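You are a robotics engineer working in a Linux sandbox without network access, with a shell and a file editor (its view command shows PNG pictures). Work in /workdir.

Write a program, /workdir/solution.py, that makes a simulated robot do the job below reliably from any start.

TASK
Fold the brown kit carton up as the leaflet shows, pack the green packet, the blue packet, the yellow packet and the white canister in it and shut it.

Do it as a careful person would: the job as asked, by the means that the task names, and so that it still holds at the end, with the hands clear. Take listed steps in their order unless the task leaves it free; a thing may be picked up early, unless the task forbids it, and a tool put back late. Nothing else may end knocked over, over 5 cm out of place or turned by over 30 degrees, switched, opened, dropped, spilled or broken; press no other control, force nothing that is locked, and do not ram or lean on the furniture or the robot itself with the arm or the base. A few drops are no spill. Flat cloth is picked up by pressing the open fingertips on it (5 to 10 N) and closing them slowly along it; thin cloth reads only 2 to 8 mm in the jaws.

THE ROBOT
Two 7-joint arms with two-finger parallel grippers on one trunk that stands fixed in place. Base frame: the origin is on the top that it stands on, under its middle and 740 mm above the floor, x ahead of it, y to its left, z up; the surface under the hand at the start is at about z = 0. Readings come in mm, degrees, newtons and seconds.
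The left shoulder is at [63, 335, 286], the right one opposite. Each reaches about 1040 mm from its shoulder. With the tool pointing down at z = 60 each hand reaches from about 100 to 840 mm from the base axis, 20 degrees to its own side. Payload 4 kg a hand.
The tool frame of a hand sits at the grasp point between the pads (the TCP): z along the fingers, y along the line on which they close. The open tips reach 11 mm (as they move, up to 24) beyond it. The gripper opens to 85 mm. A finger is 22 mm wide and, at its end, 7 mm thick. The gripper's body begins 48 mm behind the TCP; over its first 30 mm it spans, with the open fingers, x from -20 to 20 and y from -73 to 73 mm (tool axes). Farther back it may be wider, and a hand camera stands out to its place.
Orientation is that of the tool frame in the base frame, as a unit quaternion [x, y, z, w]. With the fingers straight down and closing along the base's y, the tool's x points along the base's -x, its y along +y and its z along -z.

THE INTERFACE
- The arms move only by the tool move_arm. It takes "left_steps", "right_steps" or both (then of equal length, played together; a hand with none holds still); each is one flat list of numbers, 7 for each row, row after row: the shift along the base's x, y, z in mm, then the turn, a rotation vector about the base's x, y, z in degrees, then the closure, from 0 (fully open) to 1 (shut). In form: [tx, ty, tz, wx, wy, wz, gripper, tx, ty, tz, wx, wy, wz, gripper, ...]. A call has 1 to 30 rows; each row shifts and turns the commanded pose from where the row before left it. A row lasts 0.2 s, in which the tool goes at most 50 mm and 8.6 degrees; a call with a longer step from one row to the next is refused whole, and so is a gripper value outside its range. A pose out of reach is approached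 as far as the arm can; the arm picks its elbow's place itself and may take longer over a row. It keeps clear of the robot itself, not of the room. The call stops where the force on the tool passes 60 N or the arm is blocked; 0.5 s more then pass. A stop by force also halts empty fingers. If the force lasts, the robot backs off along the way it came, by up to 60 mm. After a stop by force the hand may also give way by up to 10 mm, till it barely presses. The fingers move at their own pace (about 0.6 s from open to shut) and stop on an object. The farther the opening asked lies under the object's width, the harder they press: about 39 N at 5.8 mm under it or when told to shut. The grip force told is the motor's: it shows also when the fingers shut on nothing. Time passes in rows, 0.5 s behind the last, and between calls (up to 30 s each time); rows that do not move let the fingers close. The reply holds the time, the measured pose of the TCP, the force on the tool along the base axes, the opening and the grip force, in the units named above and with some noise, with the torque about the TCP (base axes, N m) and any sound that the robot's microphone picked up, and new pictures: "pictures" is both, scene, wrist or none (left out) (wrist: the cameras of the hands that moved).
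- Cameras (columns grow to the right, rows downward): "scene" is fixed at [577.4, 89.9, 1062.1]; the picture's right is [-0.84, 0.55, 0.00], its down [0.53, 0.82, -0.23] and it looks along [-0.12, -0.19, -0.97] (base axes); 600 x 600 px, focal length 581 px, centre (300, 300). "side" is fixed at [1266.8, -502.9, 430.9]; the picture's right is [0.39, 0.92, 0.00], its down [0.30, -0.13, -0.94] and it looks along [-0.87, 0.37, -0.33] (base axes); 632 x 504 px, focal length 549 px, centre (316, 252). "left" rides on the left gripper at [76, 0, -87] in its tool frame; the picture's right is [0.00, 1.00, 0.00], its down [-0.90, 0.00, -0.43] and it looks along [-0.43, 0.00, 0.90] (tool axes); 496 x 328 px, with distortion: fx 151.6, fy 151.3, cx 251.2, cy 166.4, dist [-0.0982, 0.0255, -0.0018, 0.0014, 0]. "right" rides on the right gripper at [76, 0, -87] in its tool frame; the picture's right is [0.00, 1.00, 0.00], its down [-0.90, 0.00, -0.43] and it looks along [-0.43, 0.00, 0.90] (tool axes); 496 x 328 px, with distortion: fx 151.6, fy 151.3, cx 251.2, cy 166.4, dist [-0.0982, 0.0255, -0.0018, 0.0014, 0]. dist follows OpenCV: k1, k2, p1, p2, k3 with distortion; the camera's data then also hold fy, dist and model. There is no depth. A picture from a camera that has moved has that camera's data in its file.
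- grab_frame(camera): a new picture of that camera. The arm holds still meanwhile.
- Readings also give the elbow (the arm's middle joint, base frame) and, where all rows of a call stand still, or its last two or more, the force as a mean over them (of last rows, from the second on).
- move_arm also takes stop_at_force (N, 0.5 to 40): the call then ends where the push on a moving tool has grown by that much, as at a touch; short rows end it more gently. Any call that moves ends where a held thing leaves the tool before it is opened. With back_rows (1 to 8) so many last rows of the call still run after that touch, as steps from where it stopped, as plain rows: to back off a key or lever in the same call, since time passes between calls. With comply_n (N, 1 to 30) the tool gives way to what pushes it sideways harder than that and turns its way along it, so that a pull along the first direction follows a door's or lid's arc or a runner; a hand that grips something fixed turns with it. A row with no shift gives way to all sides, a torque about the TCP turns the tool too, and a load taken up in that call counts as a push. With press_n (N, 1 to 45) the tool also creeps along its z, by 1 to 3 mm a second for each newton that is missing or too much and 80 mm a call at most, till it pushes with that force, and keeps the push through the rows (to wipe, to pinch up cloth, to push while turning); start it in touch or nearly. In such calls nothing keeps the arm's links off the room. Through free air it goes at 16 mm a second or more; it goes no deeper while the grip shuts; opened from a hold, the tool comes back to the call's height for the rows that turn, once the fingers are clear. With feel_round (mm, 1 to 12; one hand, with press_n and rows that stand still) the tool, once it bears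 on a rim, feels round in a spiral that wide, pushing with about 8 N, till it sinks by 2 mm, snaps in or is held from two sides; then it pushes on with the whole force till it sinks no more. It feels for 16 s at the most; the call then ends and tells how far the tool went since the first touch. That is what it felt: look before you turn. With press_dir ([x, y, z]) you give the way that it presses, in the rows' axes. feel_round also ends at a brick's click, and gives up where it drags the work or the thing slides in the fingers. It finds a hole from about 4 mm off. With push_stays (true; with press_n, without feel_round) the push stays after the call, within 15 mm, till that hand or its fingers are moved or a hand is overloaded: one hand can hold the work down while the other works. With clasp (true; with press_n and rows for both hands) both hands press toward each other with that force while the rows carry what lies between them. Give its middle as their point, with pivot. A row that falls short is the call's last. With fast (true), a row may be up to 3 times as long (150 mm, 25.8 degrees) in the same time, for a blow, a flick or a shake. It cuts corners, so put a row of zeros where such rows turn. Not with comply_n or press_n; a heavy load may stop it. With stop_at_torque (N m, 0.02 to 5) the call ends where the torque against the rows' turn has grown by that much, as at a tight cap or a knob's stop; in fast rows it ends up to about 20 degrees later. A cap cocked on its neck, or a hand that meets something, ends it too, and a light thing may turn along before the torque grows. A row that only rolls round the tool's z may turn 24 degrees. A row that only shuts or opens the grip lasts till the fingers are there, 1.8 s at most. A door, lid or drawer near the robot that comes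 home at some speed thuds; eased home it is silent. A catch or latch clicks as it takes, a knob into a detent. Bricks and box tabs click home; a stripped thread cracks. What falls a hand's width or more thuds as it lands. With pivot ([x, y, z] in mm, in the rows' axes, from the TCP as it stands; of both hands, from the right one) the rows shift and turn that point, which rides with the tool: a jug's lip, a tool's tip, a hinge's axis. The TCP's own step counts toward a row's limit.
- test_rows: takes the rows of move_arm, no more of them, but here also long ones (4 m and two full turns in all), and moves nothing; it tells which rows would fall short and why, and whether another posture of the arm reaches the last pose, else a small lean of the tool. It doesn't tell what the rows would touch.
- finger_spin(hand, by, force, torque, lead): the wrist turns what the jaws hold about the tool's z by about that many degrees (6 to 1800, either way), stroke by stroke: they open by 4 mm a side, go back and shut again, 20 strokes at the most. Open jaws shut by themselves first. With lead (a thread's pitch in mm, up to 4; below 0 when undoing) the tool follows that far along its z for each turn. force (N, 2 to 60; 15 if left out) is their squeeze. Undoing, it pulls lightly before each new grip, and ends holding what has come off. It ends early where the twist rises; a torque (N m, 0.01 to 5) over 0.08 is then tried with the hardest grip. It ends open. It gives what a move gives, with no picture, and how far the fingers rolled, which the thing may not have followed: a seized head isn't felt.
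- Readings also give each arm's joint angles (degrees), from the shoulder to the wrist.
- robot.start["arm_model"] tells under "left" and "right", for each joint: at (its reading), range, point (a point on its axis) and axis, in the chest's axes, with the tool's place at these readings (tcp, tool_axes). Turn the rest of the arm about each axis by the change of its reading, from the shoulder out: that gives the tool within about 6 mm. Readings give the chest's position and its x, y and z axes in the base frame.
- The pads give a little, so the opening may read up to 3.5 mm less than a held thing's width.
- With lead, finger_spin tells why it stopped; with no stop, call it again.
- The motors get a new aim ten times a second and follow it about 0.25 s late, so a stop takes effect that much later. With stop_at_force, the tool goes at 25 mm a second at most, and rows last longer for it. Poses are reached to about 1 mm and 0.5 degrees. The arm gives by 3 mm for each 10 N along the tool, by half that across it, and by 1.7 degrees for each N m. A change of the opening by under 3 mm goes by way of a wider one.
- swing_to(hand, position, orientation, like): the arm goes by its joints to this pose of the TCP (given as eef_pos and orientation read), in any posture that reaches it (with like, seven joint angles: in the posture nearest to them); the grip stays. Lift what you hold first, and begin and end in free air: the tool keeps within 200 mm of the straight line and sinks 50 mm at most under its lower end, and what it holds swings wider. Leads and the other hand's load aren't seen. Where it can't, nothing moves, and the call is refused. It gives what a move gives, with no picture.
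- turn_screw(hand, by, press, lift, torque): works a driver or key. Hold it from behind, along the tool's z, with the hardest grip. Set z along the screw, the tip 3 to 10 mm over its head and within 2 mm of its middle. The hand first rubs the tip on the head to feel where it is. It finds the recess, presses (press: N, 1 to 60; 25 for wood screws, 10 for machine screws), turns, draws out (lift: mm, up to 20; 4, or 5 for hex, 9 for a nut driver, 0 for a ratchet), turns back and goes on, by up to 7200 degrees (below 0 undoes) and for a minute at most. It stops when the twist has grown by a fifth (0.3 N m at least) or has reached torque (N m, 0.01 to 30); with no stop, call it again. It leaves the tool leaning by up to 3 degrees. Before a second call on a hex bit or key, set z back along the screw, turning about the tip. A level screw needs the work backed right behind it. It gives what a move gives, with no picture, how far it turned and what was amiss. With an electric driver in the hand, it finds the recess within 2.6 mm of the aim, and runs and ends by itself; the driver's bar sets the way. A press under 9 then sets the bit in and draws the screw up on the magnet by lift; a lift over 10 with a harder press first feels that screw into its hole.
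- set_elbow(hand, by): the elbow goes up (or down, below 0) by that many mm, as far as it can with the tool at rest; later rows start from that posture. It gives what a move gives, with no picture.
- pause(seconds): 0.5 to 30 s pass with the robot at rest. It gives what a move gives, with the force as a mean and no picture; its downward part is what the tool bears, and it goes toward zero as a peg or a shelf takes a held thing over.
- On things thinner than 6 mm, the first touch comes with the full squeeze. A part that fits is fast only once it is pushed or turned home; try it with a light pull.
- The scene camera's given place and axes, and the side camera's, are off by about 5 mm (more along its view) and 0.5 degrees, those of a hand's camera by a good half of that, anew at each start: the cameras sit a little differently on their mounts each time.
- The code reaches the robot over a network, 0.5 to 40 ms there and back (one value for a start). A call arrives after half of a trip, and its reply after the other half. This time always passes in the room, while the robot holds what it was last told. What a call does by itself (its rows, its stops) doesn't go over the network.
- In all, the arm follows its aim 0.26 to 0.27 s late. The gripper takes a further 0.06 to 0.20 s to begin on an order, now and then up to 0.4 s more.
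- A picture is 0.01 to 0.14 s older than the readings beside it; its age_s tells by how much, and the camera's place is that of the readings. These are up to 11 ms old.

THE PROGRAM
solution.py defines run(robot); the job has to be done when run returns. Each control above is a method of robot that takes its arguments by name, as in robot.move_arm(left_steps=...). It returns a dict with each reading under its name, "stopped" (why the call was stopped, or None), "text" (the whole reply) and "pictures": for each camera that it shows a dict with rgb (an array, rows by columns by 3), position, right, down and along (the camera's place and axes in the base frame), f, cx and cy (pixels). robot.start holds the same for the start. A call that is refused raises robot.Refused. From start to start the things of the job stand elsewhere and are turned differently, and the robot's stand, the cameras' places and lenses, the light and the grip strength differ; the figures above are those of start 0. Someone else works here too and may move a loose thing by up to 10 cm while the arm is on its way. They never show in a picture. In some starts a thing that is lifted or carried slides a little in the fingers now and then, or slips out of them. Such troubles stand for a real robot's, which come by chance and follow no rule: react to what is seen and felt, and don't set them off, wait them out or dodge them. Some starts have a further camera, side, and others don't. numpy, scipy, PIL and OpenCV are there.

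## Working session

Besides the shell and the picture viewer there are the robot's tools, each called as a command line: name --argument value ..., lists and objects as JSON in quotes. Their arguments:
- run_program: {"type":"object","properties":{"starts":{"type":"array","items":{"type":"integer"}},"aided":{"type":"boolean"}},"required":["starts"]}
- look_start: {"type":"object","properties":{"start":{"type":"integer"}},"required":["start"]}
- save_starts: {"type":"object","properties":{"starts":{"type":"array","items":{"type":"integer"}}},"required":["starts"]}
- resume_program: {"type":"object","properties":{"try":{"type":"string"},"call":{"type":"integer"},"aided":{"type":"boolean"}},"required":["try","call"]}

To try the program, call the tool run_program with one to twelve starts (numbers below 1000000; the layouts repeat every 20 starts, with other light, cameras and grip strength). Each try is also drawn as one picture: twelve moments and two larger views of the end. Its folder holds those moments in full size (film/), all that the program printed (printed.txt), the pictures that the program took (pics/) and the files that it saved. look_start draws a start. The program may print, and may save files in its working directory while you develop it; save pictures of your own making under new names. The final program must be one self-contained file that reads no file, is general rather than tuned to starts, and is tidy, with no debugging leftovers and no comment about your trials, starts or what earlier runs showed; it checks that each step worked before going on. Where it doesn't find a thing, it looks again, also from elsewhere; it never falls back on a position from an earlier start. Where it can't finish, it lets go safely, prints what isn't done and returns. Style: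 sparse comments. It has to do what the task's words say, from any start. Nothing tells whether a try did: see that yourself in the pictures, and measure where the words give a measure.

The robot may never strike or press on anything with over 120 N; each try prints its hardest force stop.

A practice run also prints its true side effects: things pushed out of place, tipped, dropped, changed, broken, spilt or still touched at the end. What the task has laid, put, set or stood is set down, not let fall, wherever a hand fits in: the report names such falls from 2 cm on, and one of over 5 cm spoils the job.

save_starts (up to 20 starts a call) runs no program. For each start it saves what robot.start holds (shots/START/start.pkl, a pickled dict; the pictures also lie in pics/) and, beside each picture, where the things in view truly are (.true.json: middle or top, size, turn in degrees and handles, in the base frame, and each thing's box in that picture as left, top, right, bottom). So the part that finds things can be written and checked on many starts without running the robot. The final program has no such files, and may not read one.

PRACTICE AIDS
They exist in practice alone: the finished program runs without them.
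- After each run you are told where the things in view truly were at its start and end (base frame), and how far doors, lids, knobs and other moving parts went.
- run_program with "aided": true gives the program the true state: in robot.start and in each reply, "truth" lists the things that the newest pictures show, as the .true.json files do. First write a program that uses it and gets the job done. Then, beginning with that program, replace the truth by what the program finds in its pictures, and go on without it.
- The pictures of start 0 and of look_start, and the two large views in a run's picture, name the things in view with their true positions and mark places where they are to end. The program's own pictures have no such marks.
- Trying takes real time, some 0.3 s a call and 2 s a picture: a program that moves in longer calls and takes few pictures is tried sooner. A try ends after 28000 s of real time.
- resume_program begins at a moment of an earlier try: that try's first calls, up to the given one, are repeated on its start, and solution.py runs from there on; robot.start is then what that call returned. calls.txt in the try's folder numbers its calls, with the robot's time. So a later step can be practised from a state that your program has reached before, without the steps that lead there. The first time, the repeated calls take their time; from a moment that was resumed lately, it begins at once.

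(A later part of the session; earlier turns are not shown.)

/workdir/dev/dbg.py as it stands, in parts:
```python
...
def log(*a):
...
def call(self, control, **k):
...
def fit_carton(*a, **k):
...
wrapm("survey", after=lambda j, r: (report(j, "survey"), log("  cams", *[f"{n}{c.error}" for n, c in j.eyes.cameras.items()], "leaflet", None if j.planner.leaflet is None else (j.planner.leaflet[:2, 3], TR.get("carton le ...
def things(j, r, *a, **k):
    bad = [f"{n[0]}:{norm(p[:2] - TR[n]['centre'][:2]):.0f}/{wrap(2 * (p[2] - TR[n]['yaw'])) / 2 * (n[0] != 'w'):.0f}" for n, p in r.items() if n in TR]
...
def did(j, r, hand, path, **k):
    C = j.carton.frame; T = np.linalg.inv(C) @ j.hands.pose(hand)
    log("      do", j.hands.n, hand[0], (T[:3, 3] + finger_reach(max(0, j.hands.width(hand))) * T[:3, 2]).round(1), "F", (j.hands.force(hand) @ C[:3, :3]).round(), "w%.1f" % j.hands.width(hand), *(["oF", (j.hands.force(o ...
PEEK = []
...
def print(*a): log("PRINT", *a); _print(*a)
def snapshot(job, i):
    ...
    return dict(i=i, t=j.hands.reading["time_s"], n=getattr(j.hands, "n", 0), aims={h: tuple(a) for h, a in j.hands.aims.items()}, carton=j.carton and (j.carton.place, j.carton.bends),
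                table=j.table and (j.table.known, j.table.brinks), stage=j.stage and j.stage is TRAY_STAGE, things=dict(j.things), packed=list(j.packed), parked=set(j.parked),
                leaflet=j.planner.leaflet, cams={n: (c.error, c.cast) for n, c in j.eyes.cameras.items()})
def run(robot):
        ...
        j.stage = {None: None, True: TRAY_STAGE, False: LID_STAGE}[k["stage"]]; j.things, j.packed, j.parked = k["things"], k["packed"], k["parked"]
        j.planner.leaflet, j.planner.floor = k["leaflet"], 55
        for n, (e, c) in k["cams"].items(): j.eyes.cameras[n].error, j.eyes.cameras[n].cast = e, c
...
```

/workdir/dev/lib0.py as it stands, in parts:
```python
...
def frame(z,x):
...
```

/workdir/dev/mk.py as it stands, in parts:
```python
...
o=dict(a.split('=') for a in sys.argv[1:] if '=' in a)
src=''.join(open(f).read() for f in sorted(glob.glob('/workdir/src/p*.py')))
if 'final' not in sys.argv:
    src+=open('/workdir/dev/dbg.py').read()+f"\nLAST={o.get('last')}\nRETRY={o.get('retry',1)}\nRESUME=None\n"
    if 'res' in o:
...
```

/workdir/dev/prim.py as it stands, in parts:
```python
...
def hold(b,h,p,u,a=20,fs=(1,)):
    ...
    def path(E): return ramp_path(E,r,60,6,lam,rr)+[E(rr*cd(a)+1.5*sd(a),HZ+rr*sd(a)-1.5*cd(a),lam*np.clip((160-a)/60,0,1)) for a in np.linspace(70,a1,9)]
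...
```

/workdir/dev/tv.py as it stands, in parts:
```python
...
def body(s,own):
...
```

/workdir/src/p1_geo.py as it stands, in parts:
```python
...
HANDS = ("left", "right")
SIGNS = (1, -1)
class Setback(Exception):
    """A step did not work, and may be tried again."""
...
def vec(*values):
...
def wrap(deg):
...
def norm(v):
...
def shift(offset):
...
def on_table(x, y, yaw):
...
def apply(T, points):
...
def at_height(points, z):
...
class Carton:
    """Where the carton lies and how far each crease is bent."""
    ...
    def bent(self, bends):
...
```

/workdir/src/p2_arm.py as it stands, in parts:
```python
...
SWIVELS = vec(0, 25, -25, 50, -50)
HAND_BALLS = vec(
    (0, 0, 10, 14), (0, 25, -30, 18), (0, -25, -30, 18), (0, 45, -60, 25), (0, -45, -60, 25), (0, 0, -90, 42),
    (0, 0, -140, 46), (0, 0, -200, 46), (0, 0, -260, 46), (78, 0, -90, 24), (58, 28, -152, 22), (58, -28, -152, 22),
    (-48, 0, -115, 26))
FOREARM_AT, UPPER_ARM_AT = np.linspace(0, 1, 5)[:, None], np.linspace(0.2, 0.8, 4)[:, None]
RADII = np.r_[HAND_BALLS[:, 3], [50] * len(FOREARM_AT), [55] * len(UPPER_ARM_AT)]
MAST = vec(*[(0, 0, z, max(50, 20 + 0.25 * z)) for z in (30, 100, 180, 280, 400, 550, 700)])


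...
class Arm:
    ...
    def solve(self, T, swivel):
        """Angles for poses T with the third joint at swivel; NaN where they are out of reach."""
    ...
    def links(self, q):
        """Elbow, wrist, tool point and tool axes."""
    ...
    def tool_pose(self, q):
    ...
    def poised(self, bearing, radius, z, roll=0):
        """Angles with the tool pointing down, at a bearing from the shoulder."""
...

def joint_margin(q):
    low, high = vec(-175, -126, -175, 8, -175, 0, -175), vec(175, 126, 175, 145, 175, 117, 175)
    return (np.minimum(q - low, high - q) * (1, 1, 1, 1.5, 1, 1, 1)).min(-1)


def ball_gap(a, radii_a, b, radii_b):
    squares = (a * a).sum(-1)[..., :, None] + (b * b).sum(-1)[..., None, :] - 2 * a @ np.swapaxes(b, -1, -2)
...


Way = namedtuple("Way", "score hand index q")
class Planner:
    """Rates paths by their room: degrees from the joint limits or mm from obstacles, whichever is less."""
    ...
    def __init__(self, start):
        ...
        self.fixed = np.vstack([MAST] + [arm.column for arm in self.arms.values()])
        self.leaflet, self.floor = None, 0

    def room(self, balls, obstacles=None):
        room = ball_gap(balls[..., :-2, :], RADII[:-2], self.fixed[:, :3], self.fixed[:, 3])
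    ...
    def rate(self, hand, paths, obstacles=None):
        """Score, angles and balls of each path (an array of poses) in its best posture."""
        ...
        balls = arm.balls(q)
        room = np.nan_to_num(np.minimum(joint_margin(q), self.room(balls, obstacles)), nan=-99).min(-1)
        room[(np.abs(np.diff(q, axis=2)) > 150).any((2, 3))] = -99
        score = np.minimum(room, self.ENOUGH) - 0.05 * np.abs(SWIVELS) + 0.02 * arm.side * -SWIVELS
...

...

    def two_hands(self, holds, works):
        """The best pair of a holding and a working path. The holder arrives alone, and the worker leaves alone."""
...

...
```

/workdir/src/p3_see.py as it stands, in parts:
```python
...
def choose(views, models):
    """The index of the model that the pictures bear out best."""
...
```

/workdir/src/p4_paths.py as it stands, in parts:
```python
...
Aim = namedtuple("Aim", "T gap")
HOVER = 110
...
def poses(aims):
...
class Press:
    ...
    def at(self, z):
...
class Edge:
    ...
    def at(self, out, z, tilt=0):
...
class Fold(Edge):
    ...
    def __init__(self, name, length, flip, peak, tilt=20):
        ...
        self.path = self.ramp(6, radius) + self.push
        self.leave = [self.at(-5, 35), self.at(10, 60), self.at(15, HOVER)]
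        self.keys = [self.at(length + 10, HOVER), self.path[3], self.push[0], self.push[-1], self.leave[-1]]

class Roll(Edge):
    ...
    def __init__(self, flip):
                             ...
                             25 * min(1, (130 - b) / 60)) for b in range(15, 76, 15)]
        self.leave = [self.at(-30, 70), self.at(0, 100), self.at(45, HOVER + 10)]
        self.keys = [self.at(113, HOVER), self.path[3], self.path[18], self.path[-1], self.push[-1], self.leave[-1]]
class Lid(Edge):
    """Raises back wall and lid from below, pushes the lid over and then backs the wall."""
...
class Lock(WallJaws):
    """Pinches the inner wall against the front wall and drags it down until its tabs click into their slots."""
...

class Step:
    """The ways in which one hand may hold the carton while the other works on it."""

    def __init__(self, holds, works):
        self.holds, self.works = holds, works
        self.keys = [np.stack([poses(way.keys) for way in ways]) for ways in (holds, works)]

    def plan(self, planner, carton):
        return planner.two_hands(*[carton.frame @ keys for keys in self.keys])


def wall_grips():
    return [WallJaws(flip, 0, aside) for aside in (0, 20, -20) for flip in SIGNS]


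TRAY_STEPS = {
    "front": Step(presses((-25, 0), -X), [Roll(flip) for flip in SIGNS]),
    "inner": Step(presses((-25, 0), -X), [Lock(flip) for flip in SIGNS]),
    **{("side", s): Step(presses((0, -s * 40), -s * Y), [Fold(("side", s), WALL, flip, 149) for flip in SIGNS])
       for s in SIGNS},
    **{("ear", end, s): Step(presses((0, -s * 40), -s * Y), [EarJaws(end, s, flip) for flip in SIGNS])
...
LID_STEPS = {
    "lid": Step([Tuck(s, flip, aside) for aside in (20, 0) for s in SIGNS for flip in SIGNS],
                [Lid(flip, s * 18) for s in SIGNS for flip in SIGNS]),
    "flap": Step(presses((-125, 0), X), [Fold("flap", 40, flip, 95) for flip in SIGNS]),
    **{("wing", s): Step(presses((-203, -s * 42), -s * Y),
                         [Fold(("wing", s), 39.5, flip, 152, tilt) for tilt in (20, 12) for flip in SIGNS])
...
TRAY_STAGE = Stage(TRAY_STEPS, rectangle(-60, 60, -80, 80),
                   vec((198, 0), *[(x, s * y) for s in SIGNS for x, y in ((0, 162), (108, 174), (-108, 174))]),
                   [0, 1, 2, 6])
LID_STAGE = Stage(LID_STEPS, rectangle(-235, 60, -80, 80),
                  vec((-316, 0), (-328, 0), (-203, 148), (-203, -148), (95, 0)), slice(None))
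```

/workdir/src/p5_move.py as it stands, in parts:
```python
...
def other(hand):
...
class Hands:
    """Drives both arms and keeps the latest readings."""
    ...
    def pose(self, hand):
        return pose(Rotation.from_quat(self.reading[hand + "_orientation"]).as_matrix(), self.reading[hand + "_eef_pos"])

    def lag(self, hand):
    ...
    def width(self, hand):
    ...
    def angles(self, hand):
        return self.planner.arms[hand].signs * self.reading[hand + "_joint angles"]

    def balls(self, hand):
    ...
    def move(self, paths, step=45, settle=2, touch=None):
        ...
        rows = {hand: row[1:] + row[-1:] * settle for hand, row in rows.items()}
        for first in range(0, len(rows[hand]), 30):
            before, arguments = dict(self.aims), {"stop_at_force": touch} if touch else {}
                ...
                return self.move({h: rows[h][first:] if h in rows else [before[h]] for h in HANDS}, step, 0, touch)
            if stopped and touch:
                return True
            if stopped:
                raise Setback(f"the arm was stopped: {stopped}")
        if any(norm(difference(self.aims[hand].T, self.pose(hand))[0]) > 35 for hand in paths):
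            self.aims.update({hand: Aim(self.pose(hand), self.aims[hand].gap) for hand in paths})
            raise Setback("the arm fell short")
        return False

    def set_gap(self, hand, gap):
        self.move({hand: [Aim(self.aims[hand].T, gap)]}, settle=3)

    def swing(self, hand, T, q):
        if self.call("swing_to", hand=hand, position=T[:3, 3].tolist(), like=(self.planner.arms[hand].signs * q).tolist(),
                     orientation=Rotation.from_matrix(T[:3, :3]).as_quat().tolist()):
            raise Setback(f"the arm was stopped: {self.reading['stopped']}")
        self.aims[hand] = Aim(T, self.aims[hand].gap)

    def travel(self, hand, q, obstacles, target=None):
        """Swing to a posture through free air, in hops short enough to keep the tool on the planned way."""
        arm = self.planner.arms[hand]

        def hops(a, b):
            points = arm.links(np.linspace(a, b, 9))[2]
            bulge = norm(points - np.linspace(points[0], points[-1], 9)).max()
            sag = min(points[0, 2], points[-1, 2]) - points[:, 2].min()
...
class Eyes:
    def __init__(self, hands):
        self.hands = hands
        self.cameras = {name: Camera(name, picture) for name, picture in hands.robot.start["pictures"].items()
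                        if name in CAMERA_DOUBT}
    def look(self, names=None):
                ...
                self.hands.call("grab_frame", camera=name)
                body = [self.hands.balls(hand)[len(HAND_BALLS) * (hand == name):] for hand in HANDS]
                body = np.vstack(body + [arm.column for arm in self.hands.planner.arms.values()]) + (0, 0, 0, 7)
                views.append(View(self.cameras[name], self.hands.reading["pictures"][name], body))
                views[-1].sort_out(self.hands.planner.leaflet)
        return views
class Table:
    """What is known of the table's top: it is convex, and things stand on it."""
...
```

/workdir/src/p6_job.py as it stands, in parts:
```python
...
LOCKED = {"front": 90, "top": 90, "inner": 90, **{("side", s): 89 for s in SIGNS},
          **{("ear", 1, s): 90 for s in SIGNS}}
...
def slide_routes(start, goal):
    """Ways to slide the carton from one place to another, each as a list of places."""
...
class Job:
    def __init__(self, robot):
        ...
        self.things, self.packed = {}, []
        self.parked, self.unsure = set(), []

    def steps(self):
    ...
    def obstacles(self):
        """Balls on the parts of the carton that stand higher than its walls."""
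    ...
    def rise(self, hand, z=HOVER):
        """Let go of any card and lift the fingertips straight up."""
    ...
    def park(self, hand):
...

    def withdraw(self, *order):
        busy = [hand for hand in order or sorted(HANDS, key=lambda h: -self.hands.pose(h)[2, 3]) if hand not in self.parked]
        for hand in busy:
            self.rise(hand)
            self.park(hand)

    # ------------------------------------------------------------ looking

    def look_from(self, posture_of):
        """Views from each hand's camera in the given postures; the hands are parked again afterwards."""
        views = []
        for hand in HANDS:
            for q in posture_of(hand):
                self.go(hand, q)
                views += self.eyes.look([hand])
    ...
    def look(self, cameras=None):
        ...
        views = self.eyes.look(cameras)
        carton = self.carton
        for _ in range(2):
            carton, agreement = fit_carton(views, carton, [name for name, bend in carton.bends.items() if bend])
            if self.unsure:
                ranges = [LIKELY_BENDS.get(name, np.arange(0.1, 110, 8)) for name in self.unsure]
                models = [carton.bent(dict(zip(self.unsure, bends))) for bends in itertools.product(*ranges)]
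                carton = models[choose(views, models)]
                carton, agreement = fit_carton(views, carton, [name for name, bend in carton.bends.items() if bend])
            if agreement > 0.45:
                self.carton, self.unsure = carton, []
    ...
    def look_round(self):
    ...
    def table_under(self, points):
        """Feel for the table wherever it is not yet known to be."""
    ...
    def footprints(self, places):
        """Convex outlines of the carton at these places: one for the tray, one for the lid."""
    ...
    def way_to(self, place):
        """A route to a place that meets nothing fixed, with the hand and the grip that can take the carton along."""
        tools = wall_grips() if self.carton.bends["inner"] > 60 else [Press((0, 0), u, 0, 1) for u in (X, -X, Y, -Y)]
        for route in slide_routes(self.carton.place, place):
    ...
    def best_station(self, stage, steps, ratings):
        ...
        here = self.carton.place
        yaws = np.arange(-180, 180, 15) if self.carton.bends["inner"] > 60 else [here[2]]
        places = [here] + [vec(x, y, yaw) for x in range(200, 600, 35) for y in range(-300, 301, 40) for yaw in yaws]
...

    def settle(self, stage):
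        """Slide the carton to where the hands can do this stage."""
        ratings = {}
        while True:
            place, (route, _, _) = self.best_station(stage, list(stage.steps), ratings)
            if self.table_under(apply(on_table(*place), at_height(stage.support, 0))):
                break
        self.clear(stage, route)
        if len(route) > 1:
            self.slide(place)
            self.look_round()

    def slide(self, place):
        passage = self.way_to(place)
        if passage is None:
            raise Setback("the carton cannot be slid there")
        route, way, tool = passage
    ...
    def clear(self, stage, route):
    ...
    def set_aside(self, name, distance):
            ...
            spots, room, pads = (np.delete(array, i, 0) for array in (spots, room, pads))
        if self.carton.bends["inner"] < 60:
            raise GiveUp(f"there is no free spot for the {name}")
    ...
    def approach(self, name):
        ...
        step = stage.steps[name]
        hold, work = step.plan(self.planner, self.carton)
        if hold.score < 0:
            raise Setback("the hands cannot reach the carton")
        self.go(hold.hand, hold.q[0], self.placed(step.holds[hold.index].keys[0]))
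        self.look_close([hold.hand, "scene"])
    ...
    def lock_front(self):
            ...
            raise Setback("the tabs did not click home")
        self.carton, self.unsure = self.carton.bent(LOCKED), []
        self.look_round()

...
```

```bash
cd /workdir; cat > dev/off.py <<'EOF'
import sys,pickle,glob,time,numpy as np
sys.path.insert(0,'/workdir/dev')
np.set_printoptions(precision=1,suppress=True,linewidth=200)
g={}
for f in sorted(glob.glob('/workdir/src/p*.py')): exec(compile(open(f).read(),f,'exec'),g)
globals().update(g)
def load(run,start,i=-1):
    S=pickle.load(open(f'/workdir/runs/{run:03d}_start{start}/state.pkl','rb')); k=S['hist'][i]
    st=pickle.load(open(f'/workdir/shots/{start%20}/start.pkl','rb')); st.update({a:b for a,b in S['start'].items() if a!='pictures'})
    class R: start=st
    j=Job(R()); j.carton=Carton(*k['carton']); j.table=Table(k['table'][0]); j.table.brinks=k['table'][1]
    j.things,j.packed=k['things'],k['packed']; j.planner.leaflet,j.planner.floor=k['leaflet'],55
    for h in HANDS: put(j,h,j.planner.arms[h].poised(j.planner.arms[h].side*70,330,375))
    return j
def put(j,h,q):
    a=j.planner.arms[h]; e,w,p,ax=a.links(q); r=j.hands.reading=dict(j.hands.reading)
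    r[h+'_eef_pos']=p; r[h+'_orientation']=Rotation.from_matrix(ax).as_quat(); r[h+'_elbow']=e; r[h+'_joint angles']=q*a.signs
def pairgap(a,b):
    d=norm(a[:,None]-b)-RADII[:,None]-RADII; i,k=np.unravel_index(d.argmin(),d.shape); return round(d.min()),int(i),int(k)
EOF
cat > tmp/a.py <<'EOF'
import sys; sys.path.insert(0,'/workdir/dev')
from off import *
for s in (10,11):
    j=load(49,s); st=TRAY_STEPS['front']; h,w=st.plan(j.planner,j.carton); t=st.works[w.index]; A=j.planner.arms
    hb=A[h.hand].balls(h.q[1]); print(s,h.hand,round(h.score),h.q[1],w.q[-2])
    for a in [t.push[-1]]+[t.at(-32,67,k) for k in (10,6)]+t.leave:
        q=A[w.hand].solve(j.carton.frame@a.T,w.q[0][2]); print('  ',pairgap(hb,A[w.hand].balls(q)),end='')
    print()
for s,i,n in((0,4,('ear',1,-1)),(3,10,('wing',-1)),(5,12,'pinch'),(3,12,'pinch')):
    j=load(49,s,i); st={**TRAY_STEPS,**LID_STEPS}[n]; h,w=st.plan(j.planner,j.carton); A=j.planner.arms
    hb=A[h.hand].balls(h.q[1]); print(s,n,h.hand,round(h.score),h.q[1],w.q[0],[pairgap(hb,A[w.hand].balls(q)) for q in w.q])
for s in (18,1):
    j=load(49,s); R={}; print(s,j.carton.place,j.table.known.round().tolist(),j.planner.leaflet[:2,3])
    w=j.way_to; N=[]
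    def way(p): r=w(p); N.append((p,r is not None)); return r
    j.way_to=way
    try: print(j.best_station(LID_STAGE,list(LID_STEPS),R)[0])
    except GiveUp as e: print(e)
    print(len(N),N[:6])
EOF
python3 tmp/a.py
```

```text
10 left 1 [-40.3  66.    0.   50.9 -14.2  80.6 -35.7] [ 31.4  28.9  25.  132.9 -81.2  30.1 -52.1]
   (42, 12, 12)   (25, 12, 12)   (18, 12, 12)   (12, 12, 12)   (50, 16, 13)   (76, 16, 13)
11 right 13 [28.6 54.2  0.  79.6  7.4 67.4 14.4] [-37.4  51.1 -50.   98.3  69.7  66.6  52.1]
   (32, 19, 13)   (25, 12, 12)   (15, 16, 13)   (-6, 15, 13)   (-8, 16, 13)   (-6, 18, 13)
0 ('ear', 1, -1) left 26 [-16.2  51.1 -50.  120.4  97.2  30.6 105. ] [ 17.8  36.2   0.   89.5   0.   54.4 -10. ] [(131, 12, 4), (127, 3, 4), (50, 3, 4), (49, 3, 4), (38, 12, 4)]
3 ('wing', -1) left 18 [-38.1  54.    0.   80.   -9.5  66.6 -18.4] [ 35.   34.6  50.  107.4 -32.8  53.5 -65.2] [(25, 18, 13), (68, 16, 15), (61, 19, 13), (16, 12, 12), (20, 18, 13)]
5 pinch left 25 [-15.6  34.9   0.  120.6 -28.1  38.6 145.1] [-1.7 39.1 25.  92.5  8.2 61.9 61.5] [(221, 4, 0), (219, 4, 4), (90, 11, 12), (79, 11, 12), (79, 11, 12)]
3 pinch right 22 [ -25.7   43.6   50.   125.3  -29.5   45.8 -120.6] [-26.   35.1   0.   96.4 -33.6  48.4 -78.9] [(198, 3, 0), (198, 3, 12), (29, 13, 13), (8, 13, 8), (8, 13, 8)]
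18 [440.8 -89.   37.3] [[634.0, -126.0], [576.0, -20.0], [470.0, 113.0], [90.0, 360.0], [30.0, 360.0], [-30.0, 30.0], [-30.0, -30.0], [30.0, -360.0], [594.0, -633.0], [629.0, -572.0]] [ 428. -560.]
there is no place where both hands can work on the carton
593 [(array([480., -60.,  90.]), False), (array([445., -20.,  90.]), False), (array([410., -60., 120.]), False), (array([410., -20.,  90.]), False), (array([ 410., -100.,  135.]), False), (array([445., -20., 105.]), False)]
1 [461.3 -17.7  53.9] [[615.0, -569.0], [583.0, -8.0], [491.0, 74.0], [90.0, 360.0], [30.0, 360.0], [-30.0, 30.0], [-30.0, -30.0], [30.0, -360.0], [573.0, -626.0]] [ 416. -536.]
[585.   20.   53.9]
1 [(array([585. ,  20. ,  53.9]), True)]
```

```bash
cd /workdir; cat > tmp/a.py <<'EOF'
import sys; sys.path.insert(0,'/workdir/dev')
from off import *
for s,i,n in((0,4,('ear',1,-1)),(5,12,'pinch'),(17,12,'pinch')):
    j=load(49,s,i); st={**TRAY_STEPS,**LID_STEPS}[n]; h,w=st.plan(j.planner,j.carton); A=j.planner.arms
    put(j,h.hand,h.q[1]); put(j,w.hand,w.q[-1])
    for hand,q0 in((w.hand,w.q[-1]),(h.hand,h.q[0])):
        a=A[hand]; ob=np.vstack([j.obstacles(),j.hands.balls(other(hand))])
        print(s,hand,[ (round(float(j.planner.room(a.balls(q),ob))),round(float((a.balls(q)[:,2]-RADII).min()-55))) for q in [q0]+[a.poised(a.side*b,330,375) for b in (40,70,100,15)]])
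j=load(49,18)
for place in ((480,-60,90),(410,-60,120),(340,100,105),(375,100,135)):
    for route in slide_routes(j.carton.place,vec(*place)):
        gaps=vec(*map(j.clearances,j.footprints(route))); print(place,gaps[0].round(),gaps.min(0).round())
EOF
python3 tmp/a.py; tail -3 runs/049_start5/calls.txt; tail -3 runs/049_start0/calls.txt
```

```text
0 right [(38, 54), (76, 260), (107, 260), (106, 260), (98, 260)]
0 left [(40, 58), (103, 260), (107, 260), (106, 260), (98, 260)]
5 right [(58, 78), (93, 260), (106, 260), (106, 260), (98, 260)]
5 left [(62, 57), (103, 260), (107, 260), (106, 260), (98, 260)]
17 left [(27, 78), (103, 260), (107, 260), (106, 260), (98, 260)]
17 right [(41, 57), (76, 260), (79, 260), (82, 260), (73, 260)]
(480, -60, 90) [252. 421. 273. 170. 404. 105. 153.  30.] [252. 402. 273. 170. 404. 105. 153.  20.]
(480, -60, 90) [252. 421. 273. 170. 404. 105. 153.  30.] [252. 407. 263. 170. 404. 102. 153.   9.]
(480, -60, 90) [252. 421. 273. 170. 404. 105. 153.  30.] [252. 399. 273. 170. 404. 105. 153.  25.]
(410, -60, 120) [252. 421. 273. 170. 404. 105. 153.  30.] [248. 358. 263. 170. 404. 105. 153.  21.]
(410, -60, 120) [252. 421. 273. 170. 404. 105. 153.  30.] [248. 385. 232. 170. 404.  92. 148.  -9.]
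(410, -60, 120) [252. 421. 273. 170. 404. 105. 153.  30.] [248. 338. 273. 170. 404. 105. 153.  30.]
(340, 100, 105) [252. 421. 273. 170. 404. 105. 153.  30.] [211. 202. 273. 170. 335. 105. 153.  30.]
(340, 100, 105) [252. 421. 273. 170. 404. 105. 153.  30.] [211. 202. 257. 170. 335.  98. 153.  28.]
(340, 100, 105) [252. 421. 273. 170. 404. 105. 153.  30.] [211. 202. 273. 170. 331. 105. 153.  30.]
(375, 100, 135) [252. 421. 273. 170. 404. 105. 153.  30.] [223. 253. 273. 170. 383. 105. 153.  30.]
(375, 100, 135) [252. 421. 273. 170. 404. 105. 153.  30.] [223. 262. 251. 170. 404.  97. 153.  14.]
(375, 100, 135) [252. 421. 273. 170. 404. 105. 153.  30.] [223. 230. 273. 170. 347. 105. 153.  30.]
508 898.2 s move_arm
509 899.5 s move_arm
510 900.9 s move_arm
145 305.2 s move_arm
146 308.8 s swing_to
147 310.6 s move_arm
```

```bash
cd /workdir; cat > tmp/a.py <<'EOF'
import sys; sys.path.insert(0,'/workdir/dev')
from off import *
for s,i,n in((0,4,('ear',1,-1)),(5,12,'pinch'),(17,12,'pinch')):
    j=load(49,s,i); st={**TRAY_STEPS,**LID_STEPS}[n]; h,w=st.plan(j.planner,j.carton); A=j.planner.arms
    if s: put(j,h.hand,h.q[1])
    hand,q0=(w.hand,w.q[-1]) if s else (h.hand,h.q[0])
    a=A[hand]; ob=np.vstack([j.obstacles(),j.hands.balls(other(hand))]); print(s,hand,q0)
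    for b in (40,70,100,15):
        goal=a.poised(a.side*b,330,375); q=np.linspace(q0,goal,12); bl=a.balls(q)
        try: r=len(j.planner.route(hand,q0,goal,ob))
        except Setback: r=None
        print('  ',b,r,j.planner.room(bl,ob).round(),((bl[...,2]-RADII).min(-1)-55).min().round())
j=load(49,18); print({k:round(v) for k,v in j.carton.bends.items()}, len(j.obstacles()))
EOF
python3 tmp/a.py
```

```text
0 left [-14.5  33.  -50.  115.8  52.7  27.8 142.9]
   40 2 [115. 143. 143. 143. 143. 143. 143. 141. 134. 125. 115. 103.] 58.0
   70 2 [115. 143. 143. 143. 143. 143. 143. 143. 143. 136. 122. 107.] 58.0
   100 2 [115. 143. 143. 143. 143. 143. 143. 143. 143. 140. 123. 106.] 58.0
   15 2 [115. 135. 138. 137. 135. 131. 128. 123. 118. 113. 106.  98.] 58.0
5 right [ 38.2  30.7  25.  102.2 -36.5  61.6 128.4]
   40 3 [ 58.  81.  98. 111. 120.  95.  63.  36.  24.  36.  60.  93.] 78.0
   70 3 [ 58.  90. 113. 121.  74.  24. -22.   4.  64. 118. 120. 106.] 78.0
   100 3 [ 58.  99. 126.  81.  15. -41.  21.  92. 143. 137. 122. 106.] 78.0
   15 2 [ 58.  73.  84.  94. 101. 107. 110. 111. 100.  94.  94.  98.] 78.0
17 left [-53.   55.6 -50.   64.7  47.9  94.9  21.1]
   40 2 [ 27.  79. 104. 123. 138. 143. 143. 143. 143. 138. 123. 103.] 78.0
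   70 2 [ 27.  91. 121. 143. 143. 143. 143. 143. 143. 143. 133. 107.] 78.0
   100 2 [ 27. 102. 137. 143. 143. 143. 143. 143. 143. 143. 135. 106.] 78.0
   15 2 [ 27.  69.  88. 104. 112. 118. 122. 123. 122. 117. 110.  98.] 78.0
{'base': 0, 'front': 89, 'top': -18, 'inner': 90, 'back': 0, 'lid': 0, 'flap': 0, ('side', 1): 91, ('wing', 1): 0, ('ear', 1, 1): 84, ('ear', -1, 1): 89, ('side', -1): 89, ('wing', -1): 0, ('ear', 1, -1): 90, ('ear', -1, -1): 90} 23
```

```bash
cd /workdir; cat > solution.py <<'EOF'
def run(robot):
    r = robot.start
    for k in r:
        if k.startswith(("left_", "right_")): print(k, r[k])
    print(r["arm_model"]["left"]["range"] if "arm_model" in r else None)
EOF
```

```text
(no output)
```

resume_program --try "049_start0" --call 147

```text
start 0: the program ran to its end; ended at 311 s after 0 calls; force stops 0; side effects: none; picture: runs/050_start0/film.png
truly, at the start (base frame, mm): brown kit carton middle [366.0, -76.0, 2.0], turned 119.0 degrees; green packet middle [631.0, -161.0, 9.0], turned -58.0 degrees; brown kit carton inside top [365.0, -77.0, 3.0], turned 119.0 degrees; blue packet middle [534.0, -259.0, 9.0], turned -150.0 degrees; yellow packet middle [137.0, 8.0, 9.0], turned -48.0 degrees; white canister middle [191.0, 129.0, 9.0], turned -45.0 degrees; brown kit carton left side middle [422.0, -178.0, 2.0], turned to 0.0 degrees (shut 90.0, open 0.0); brown kit carton left back ear middle [338.0, -224.0, 2.0], turned to 0.0 degrees (shut 90.0, open 0.0); brown kit carton left front ear middle [508.0, -131.0, 2.0], turned to -0.0 degrees (shut 90.0, open 0.0); carton leaflet middle [444.0, -523.0, 133.0], turned 140.0 degrees; brown kit carton right front ear middle [396.0, 73.0, 2.0], turned to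 -0.0 degrees (shut 90.0, open 0.0); brown kit carton right side middle [310.0, 26.0, 2.0], turned to 0.0 degrees (shut 90.0, open 0.0); brown kit carton left lid wing middle [251.0, -260.0, 2.0], turned to 0.0 degrees (shut 90.0, open 0.0); brown kit carton front wall middle [451.0, -30.0, 2.0], turned to -0.0 degrees (shut 90.0, open 0.0); brown kit carton wall top middle [475.0, -16.0, 2.0], turned to -0.0 degrees (shut 90.0, open 0.0); brown kit carton inner wall middle [499.0, -3.0, 2.0], turned to -0.0 degrees (shut 90.0, open 0.0)
truly, at the end (base frame, mm): brown kit carton middle [374.0, -93.0, 2.0], turned 118.0 degrees; green packet middle [631.0, -161.0, 9.0], turned -58.0 degrees; brown kit carton inside top [373.0, -94.0, 3.0], turned 118.0 degrees; blue packet middle [534.0, -259.0, 9.0], turned -150.0 degrees; yellow packet middle [137.0, 8.0, 9.0], turned -48.0 degrees; white canister middle [191.0, 129.0, 9.0], turned -45.0 degrees; brown kit carton right side middle [330.0, -11.0, 26.0], turned to 84.9 degrees (shut 90.0, open 0.0); brown kit carton right front ear middle [405.0, -4.0, 29.0], turned to 87.6 degrees (shut 90.0, open 0.0); brown kit carton right back ear middle [244.0, -53.0, 26.0], turned to -6.1 degrees (shut 90.0, open 0.0); brown kit carton left front ear middle [466.0, -119.0, 29.0], turned to 88.8 degrees (shut 90.0, open 0.0); brown kit carton front wall middle [459.0, -48.0, 2.0], turned to 0.1 degrees (shut 90.0, open 0.0); brown kit carton back wall middle [289.0, -139.0, 2.0], turned to -0.0 degrees (shut 90.0, open 0.0); brown kit carton left side middle [419.0, -177.0, 26.0], turned to 83.4 degrees (shut 90.0, open 0.0); brown kit carton wall top middle [484.0, -35.0, 2.0], turned to 0.0 degrees (shut 90.0, open 0.0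); brown kit carton left back ear middle [334.0, -222.0, 26.0], turned to -0.3 degrees (shut 90.0, open 0.0); brown kit carton inner wall middle [508.0, -22.0, 2.0], turned to 0.0 degrees (shut 90.0, open 0.0)
truly, parts that move: brown kit carton left side turns from 90 (shut) to 0 (open) degrees: 0 at the start, 0 to 140.1 on the way, 83.4 at the end; brown kit carton left back ear turns from 90 (shut) to 0 (open) degrees: 0 at the start, -11.5 to 0.2 on the way, -0.3 at the end; brown kit carton left front ear turns from 90 (shut) to 0 (open) degrees: -0 at the start, -11.6 to 153.9 on the way, 88.8 at the end; brown kit carton right front ear turns from 90 (shut) to 0 (open) degrees: -0 at the start, -18.3 to 152.3 on the way, 87.6 at the end; brown kit carton right side turns from 90 (shut) to 0 (open) degrees: 0 at the start, 0 to 142.6 on the way, 84.9 at the end; brown kit carton left lid wing turns from 90 (shut) to 0 (open) degrees: 0 at the start, 0 to 0 on the way, 0 at the end; brown kit carton front wall turns from 90 (shut) to 0 (open) degrees: -0 at the start, -0 to 0.1 on the way, 0.1 at the end; brown kit carton wall top turns from 90 (shut) to 0 (open) degrees: -0 at the start, -0 to -0 on the way, 0 at the end
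left_eef_pos [357.4, -59.2, 134.6]
left_orientation [0.507, 0.84, -0.099, 0.164]
left_force [0.2, -0.7, -0.1]
left_wrist_torque [0.07, 0.01, 0.0]
left_grip_width 0.0
left_gripper_force 30.3
left_joint angles [71.8, 26.9, 30.1, 116.9, 131.0, -25.3, 57.7]
left_elbow [125.1, 147.8, 660.6]
right_eef_pos [312.8, -541.9, 375.1]
right_orientation [0.94, -0.342, 0.0, 0.001]
right_force [0.1, -0.2, -0.5]
right_wrist_torque [0.04, 0.0, 0.01]
right_grip_width 37.6
right_gripper_force 0.1
right_joint angles [-34.4, 2.0, 6.0, 91.9, -0.1, 86.0, 0.4]
right_elbow [70.3, -342.9, 705.2]
[[-175.0, 175.0], [-126.0, 126.0], [-175.0, 175.0], [2.0, 145.0], [-175.0, 175.0], [-117.0, 117.0], [-175.0, 175.0]]
```

```bash
cd /workdir; cat > dev/ed.py <<'EOF'
def sub(f, a, b, n=1):
    s=open(f).read(); assert s.count(a)==n, (f, a, s.count(a)); open(f,'w').write(s.replace(a,b))
def between(f, a, b, new):
    s=open(f).read(); i=s.index(a); j=s.index(b,i+1) if b else len(s); open(f,'w').write(s[:i]+new+s[j:])
P1,P2,P3,P4,P5,P6=['/workdir/src/'+n+'.py' for n in 'p1_geo p2_arm p3_see p4_paths p5_move p6_job'.split()]
DBG='/workdir/dev/dbg.py'
EOF
python3 - <<'EOF'
import sys; sys.path.insert(0,'dev')
from ed import *
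between(P2,"HAND_BALLS = vec(","MAST =",'''HAND_BALLS = vec(
    (0, 0, 10, 14), (0, 25, -30, 18), (0, -25, -30, 18), (0, 45, -60, 25), (0, -45, -60, 25), (0, 0, -90, 42),
    (0, 0, -140, 46), (0, 0, -195, 48), (0, 0, -250, 52), (78, 0, -90, 24), (58, 28, -152, 22), (58, -28, -152, 22),
    (-48, 0, -115, 26))
FOREARM_AT, UPPER_ARM_AT = np.linspace(0, 1, 7)[:, None], np.linspace(0.14, 0.82, 6)[:, None]
RADII = np.r_[HAND_BALLS[:, 3], [62] * len(FOREARM_AT), [64] * len(UPPER_ARM_AT)]
JOINT_LOW, JOINT_HIGH = vec(-175, -126, -175, 8, -175, -117, -175), vec(175, 126, 175, 145, 175, 117, 175)
''')
between(P2,"def joint_margin(q):","def ball_gap",'''def joint_margin(q):
    return (np.minimum(q - JOINT_LOW, JOINT_HIGH - q) * (1, 1, 1, 1.5, 1, 1, 1)).min(-1)


''')
sub(P2,'''        room = np.nan_to_num(np.minimum(joint_margin(q), self.room(balls, obstacles)), nan=-99).min(-1)
''','''        room = np.min([joint_margin(q), 1.3 * q[..., 5], self.room(balls, obstacles)], 0)
        room = np.nan_to_num(room, nan=-99).min(-1)
''')
between(P2,"    def two_hands(self",None,'''    def two_hands(self, holds, works, together, costs):
        """The best pair of a holding and a working path; together lists the keys that are held at one time."""
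        pairs = []
        for holder, worker in (HANDS, HANDS[::-1]):
            (hold_score, hold_q, a), (work_score, work_q, b) = self.rate(holder, holds), self.rate(worker, works)
            score = np.minimum.outer(hold_score, work_score)
            i, j = np.nonzero(score >= 0)
            if len(i):
                gap = ball_gap(a[:, together[0]][i], RADII, b[:, together[1]][j], RADII).min(1)
                score[i, j] = np.minimum(score[i, j], 1.5 * gap + 12)
            i, j = np.unravel_index((score - costs[holder]).argmax(), score.shape)
            pairs.append((Way(score[i, j] - costs[holder][i, j], holder, i, hold_q[i]),
                          Way(score[i, j], worker, j, work_q[j])))
        return max(pairs, key=lambda pair: pair[0].score)

    def route(self, hand, start, goal, obstacles):
        """Postures through which the arm swings clear of everything from start to goal."""
        arm = self.arms[hand]

        def room(q):
            balls = arm.balls(q)
            return np.minimum(self.room(balls, obstacles), (balls[..., 2] - RADII).min(-1) - self.floor)

        def legs(a, b):
            """The cost of straight swings, and the least room on them. Near its ends a route may be tight."""
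            q = np.linspace(*np.broadcast_arrays(a, b), 32)
            had = room(q)
            wanted = np.min([room(end) + 0.5 * np.abs(q - end).max(-1) for end in (start, goal)], 0)
            lack = np.maximum(0, np.minimum(wanted, 40) - had - 2).max(0)
            return lack + 0.005 * np.abs(q[-1] - q[0]).max(-1) + 0.5, had.min(0)

        cost, least = legs(start, goal)
        routes = [(cost, least, [])]
        if cost > 2:
            stops = self.stops_between(arm, start, goal)
            stops = stops[room(stops) > 25]
            (out, out_room), (home, home_room) = legs(start, stops), legs(stops, goal)
            routes += zip(out + home, np.minimum(out_room, home_room), stops[:, None])
            if min(route[0] for route in routes) > 4 and len(stops):
                i, j = vec(*itertools.product(out.argsort()[:10], home.argsort()[:10])).astype(int).T
                cost, least = legs(stops[i], stops[j])
                routes += zip(out[i] + cost + home[j], np.min([out_room[i], least, home_room[j]], 0),
                              zip(stops[i], stops[j]))
        _, least, stops = min(routes, key=lambda route: route[0])
        if least < min(room(start), room(goal), 10) - 10:
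            raise Setback("the arm has no free way")
        return [start, *stops, goal]

    def stops_between(self, arm, start, goal):
        """Postures to try on the way: over both ends, drawn in toward the shoulder, and some at random."""
        stops = []
        for q in (start, goal):
            for offset in itertools.product((0, -90, 90), (0, -90, 90), (110, 230)):
                stop = arm.solve(shift(offset) @ arm.tool_pose(q), q[2])
                stops.append(stop if q[5] > 0 else np.r_[stop[:4], wrap(stop[4] + 180), -stop[5], wrap(stop[6] + 180)])
            stops += [arm.poised(q[0] + aside, 330, z, q[6]) for aside in (0, 30, -30) for z in (300, 450)]
        scatter = self.chance.normal(0, 1, (80, 7)) * (25, 25, 25, 25, 25, 30, 25)
        stops = np.vstack([stops, np.linspace(start, goal, len(scatter)) + scatter])
        return stops[np.nan_to_num(joint_margin(stops)) > 5]
''')
sub(P2,"        self.leaflet, self.floor = None, 0\n","        self.leaflet, self.floor = None, 0\n        self.chance = np.random.default_rng(0)\n")

sub(P4,"self.leave = [self.at(-5, 35), self.at(10, 60), self.at(15, HOVER)]","self.leave = [self.at(-5, 35), self.at(10, 60, tilt / 2), self.at(15, HOVER, tilt)]")
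sub(P4,"self.leave = [self.at(-30, 70), self.at(0, 100), self.at(45, HOVER + 10)]","self.leave = [self.at(-30, 70, 25), self.at(0, 100, 25), self.at(45, HOVER + 10, 25)]")
between(P4,"class Step:","def wall_grips",'''class Step:
    """The ways in which one hand may hold the carton while the other works on it."""

    def __init__(self, holds, works, together=None):
        self.holds, self.works = holds, works
        self.keys = [np.stack([poses(way.keys) for way in ways]) for ways in (holds, works)]
        self.together = np.transpose(together or [(1, key) for key in range(len(works[0].keys))])
        order = np.add.outer(np.linspace(0, 3, len(holds)), np.linspace(0, 3, len(works)))
        self.costs = {hand: order for hand in HANDS}

    def plan(self, planner, carton, failed=()):
        """Ways that are like one that has failed are rated lower."""
        costs = {hand: cost.copy() for hand, cost in self.costs.items()}
        for holder, i, j in failed:
            costs[holder][i] += 3
            costs[holder][:, j] += 3
        return planner.two_hands(*[carton.frame @ keys for keys in self.keys], self.together, costs)


''')
sub(P4,'''[Lock(flip) for flip in SIGNS]),''','''[Lock(flip) for flip in SIGNS],
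                  [(1, 0), (1, 1), (1, 2), (1, 3), (0, 3)]),''')
sub(P4,'''[Lid(flip, s * 18) for s in SIGNS for flip in SIGNS]),''','''[Lid(flip, s * 18) for s in SIGNS for flip in SIGNS],
                [(1, 0), (1, 1), (1, 2), (1, 3), (1, 4), (0, 4), (2, 4), (3, 4), (3, 6), (4, 5), (5, 5)]),''')

between(P5,"            if stopped and touch:","        return False\n",'''            if stopped and touch:
                return True
            if stopped:
                raise Setback(f"the arm was stopped: {stopped}")
            for hand in rows:
                if f"{hand} hand out of reach" in self.reading["text"]:
                    missed = norm(self.lag(hand))
                    self.aims[hand] = Aim(self.pose(hand), self.aims[hand].gap)
                    if missed > 12:
                        raise Setback("the arm fell short")
''')
sub(P5,"        for first in range(0, len(rows[hand]), 30):","        for first in range(0, max(map(len, rows.values())), 30):")
between(P5,"    def swing(self","    def travel",'''    def swing(self, hand, T, q):
        like, orientation = self.planner.arms[hand].signs * q, Rotation.from_matrix(T[:3, :3]).as_quat()
        for _ in range(3):
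            stopped = self.call("swing_to", hand=hand, position=T[:3, 3].tolist(), orientation=orientation.tolist(),
                                like=like.tolist())
            if not stopped:
                self.aims[hand] = Aim(T, self.aims[hand].gap)
                return
            if "held thing" not in stopped:
                break
        raise Setback(f"the arm was stopped: {stopped}")

''')
sub(P5,"self.hands.balls(hand)[len(HAND_BALLS) * (hand == name):] for hand in HANDS]","self.hands.balls(hand)[len(HAND_BALLS) * (hand == name):] for hand in HANDS]")
sub(P5,'''+ (0, 0, 0, 7)
''','''+ (0, 0, 0, 7)
                body[:, 3] = np.minimum(body[:, 3], 62)
''')

between(P6,"    def withdraw(self","    # ------------------------------------------------------------ looking",'''    def withdraw(self, *order):
        """Park these hands, or both; a hand that the other is in the way of goes second."""
        order = [hand for hand in order or sorted(HANDS, key=lambda h: -self.hands.pose(h)[2, 3])
                 if hand not in self.parked]
        for hand in order + order[:1]:
            try:
                if hand not in self.parked:
                    self.rise(hand)
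                    self.park(hand)
            except Setback:
                if len(order) == 1 or hand != order[0] or order[1] in self.parked:
                    raise

''')
sub(P6,'''        carton = self.carton
        for _ in range(2):
            carton, agreement = fit_carton(views, carton, [name for name, bend in carton.bends.items() if bend])
''','''        carton = self.carton

        def fit(model):
            return fit_carton(views, model, [name for name, bend in model.bends.items() if bend and name not in self.set])

        for _ in range(2):
            carton, agreement = fit(carton)
''')
sub(P6,'''                carton = models[choose(views, models)]
                carton, agreement = fit_carton(views, carton, [name for name, bend in carton.bends.items() if bend])
''','''                carton, agreement = fit(models[choose(views, models)])
''')
sub(P6,"        self.parked, self.unsure = set(), []\n","        self.parked, self.unsure, self.set, self.tried = set(), [], {}, {}\n")
sub(P6,"        self.carton, self.unsure = self.carton.bent(LOCKED), []\n","        self.carton, self.unsure, self.set = self.carton.bent(LOCKED), [], LOCKED\n")
sub(P6,'''self.carton.bends["inner"] > 60 else [Press''','''self.set else [Press''')
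sub(P6,'''if self.carton.bends["inner"] > 60 else [here[2]]''','''if self.set else [here[2]]''')
sub(P6,'''        if self.carton.bends["inner"] < 60:''','''        if not self.set:''')
between(P6,"    def settle(self","    def slide(",'''    def settle(self, stage):
        """Slide the carton to where the hands can do this stage."""
        ratings = {}
        for _ in range(3):
            while True:
                place, (route, _, _) = self.best_station(stage, list(stage.steps), ratings)
                if self.table_under(apply(on_table(*place), at_height(stage.support, 0))):
                    break
            self.clear(stage, route)
            if len(route) > 1:
                self.slide(place)
                self.look_round()
            if norm(self.carton.place[:2] - place[:2]) < 22 and abs(wrap(self.carton.place[2] - place[2])) < 7:
                return

''')
sub(P6,'''        hold, work = step.plan(self.planner, self.carton)
        if hold.score < 0:
            raise Setback("the hands cannot reach the carton")
''','''        hold, work = step.plan(self.planner, self.carton, self.tried.setdefault(name, []))
        if work.score < 0:
            raise Setback("the hands cannot reach the carton")
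        self.tried[name].append((hold.hand, hold.index, work.index))
''')
sub(DBG,'''def things(j, r''','''_swing = Hands.swing
def swing(self, hand, T, q):
    before = self.angles(hand); _swing(self, hand, T, q)
    if np.abs(self.angles(hand) - q).max() > 20: log("  swing off", self.n, hand, q.round(), self.angles(hand).round())
    self.q = getattr(self, "q", {}); self.q[hand] = self.angles(hand)
Hands.swing = swing
_route = Planner.route
def route(self, hand, start, goal, obstacles):
    try: return _route(self, hand, start, goal, obstacles)
    except Setback: log("  noroute", hand, start.round(), goal.round()); pickle.dump((hand, start, goal, obstacles), open("noroute.pkl", "wb")); raise
Planner.route = route
def things(j, r''')
sub(DBG,'''"w%.1f" % j.hands.width(hand), ''','''"w%.1f" % j.hands.width(hand), "q3 %.0f>%.0f q6 %.0f" % (getattr(j.hands, "q", {}).get(hand, [0] * 7)[2], *j.hands.angles(hand)[[2, 5]]), ''')
sub(DBG,"packed=list(j.packed), ","packed=list(j.packed), set=j.set, ")
sub(DBG,'''j.planner.leaflet, j.planner.floor = k["leaflet"], 55''','''j.planner.leaflet, j.planner.floor, j.set = k["leaflet"], 55, k.get("set", {})''')
sub('dev/off.py',"    for h in HANDS: put","    if k['i']>8: j.set=LOCKED; j.carton=j.carton.bent(LOCKED)\n    for h in HANDS: put")
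EOF
grep -n 'inner\|bent(' dev/tst.py | head -5
cat > tmp/a.py <<'EOF'
import sys; sys.path.insert(0,'/workdir/dev')
from off import *
j=load(49,0,4); a=j.planner.arms['left']; q0=vec(-71.8, 26.9, 30.1, 116.9, 131.0, -25.3, 57.7)
ob=np.vstack([j.obstacles(),j.hands.balls('right')])
for b in (40,70,100,15):
    t=time.time(); r=j.planner.route('left',q0,a.poised(b,330,375),ob); q=np.vstack([np.linspace(x,y,30) for x,y in zip(r,r[1:])]); bl=a.balls(q)
    print(b,len(r),r[1],j.planner.room(bl,ob).min().round(),(bl[...,2]-RADII).min().round(),'%.2fs'%(time.time()-t))
for s in (18,1,3,17,5):
    j=load(49,s,9); R={}; t=time.time()
    p=j.best_station(LID_STAGE,list(LID_STEPS),R)[0]; print(s,p,{str(k[0]):round(v) for k,v in R.items() if k[1:]==tuple(p)},'%.0fs'%(time.time()-t))
for s in (0,10,11,3):
    j=load(49,s,1); R={}; t=time.time()
    p=j.best_station(TRAY_STAGE,list(TRAY_STEPS),R)[0]; print(s,p,[round(v) for k,v in R.items() if k[1:]==tuple(p)],'%.0fs'%(time.time()-t))
EOF
python3 tmp/a.py
```

```text
29:        j.carton=j.carton.bent({**LOCKED,('ear',-1,1):88,('ear',-1,-1):88})
40 2 [40.   2.2  0.  91.5  0.  86.2  0. ] -62.0 113.0 0.00s
70 2 [70.   2.2  0.  91.5  0.  86.2  0. ] -62.0 113.0 0.00s
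100 2 [100.    2.2   0.   91.5   0.   86.2   0. ] -62.0 113.0 0.00s
15 2 [15.   2.2  0.  91.5  0.  86.2  0. ] -62.0 113.0 0.00s
18 [ 375. -180. -105.] {"('wing', 1)": 27, 'lid': 25, "('wing', -1)": 24, 'back': 27, 'flap': 27, 'pinch': 21} 6s
1 [375.  60. 135.] {"('wing', 1)": 24, 'lid': 22, "('wing', -1)": 27, 'flap': 26, 'pinch': 27, 'back': 20} 3s
3 [ 340. -260. -120.] {'pinch': 21, "('wing', 1)": 27, "('wing', -1)": 27, 'flap': 27, 'lid': 25, 'back': 26} 6s
17 [ 305. -300. -120.] {"('wing', -1)": 24, "('wing', 1)": 27, 'pinch': 16, 'flap': 20, 'lid': 25, 'back': 22} 5s
5 [375.  60. 135.] {"('wing', 1)": 24, "('wing', -1)": 27, 'lid': 22, 'flap': 26, 'pinch': 27, 'back': 20} 6s
0 [480.   20.   28.8] [16, 20, 21, 28, 26, 28, 26, 26] 1s
10 [ 515.  -140.   174.5] [28, 26, 26, 28, 26, 26, 28, 27] 1s
11 [ 515.  -100.   183.7] [28, 25, 24, 28, 26, 25, 28, 27] 1s
3 [410.  -60.  331.5] [4, 23, 27, 26, 27, 27, 27, 28] 1s
```

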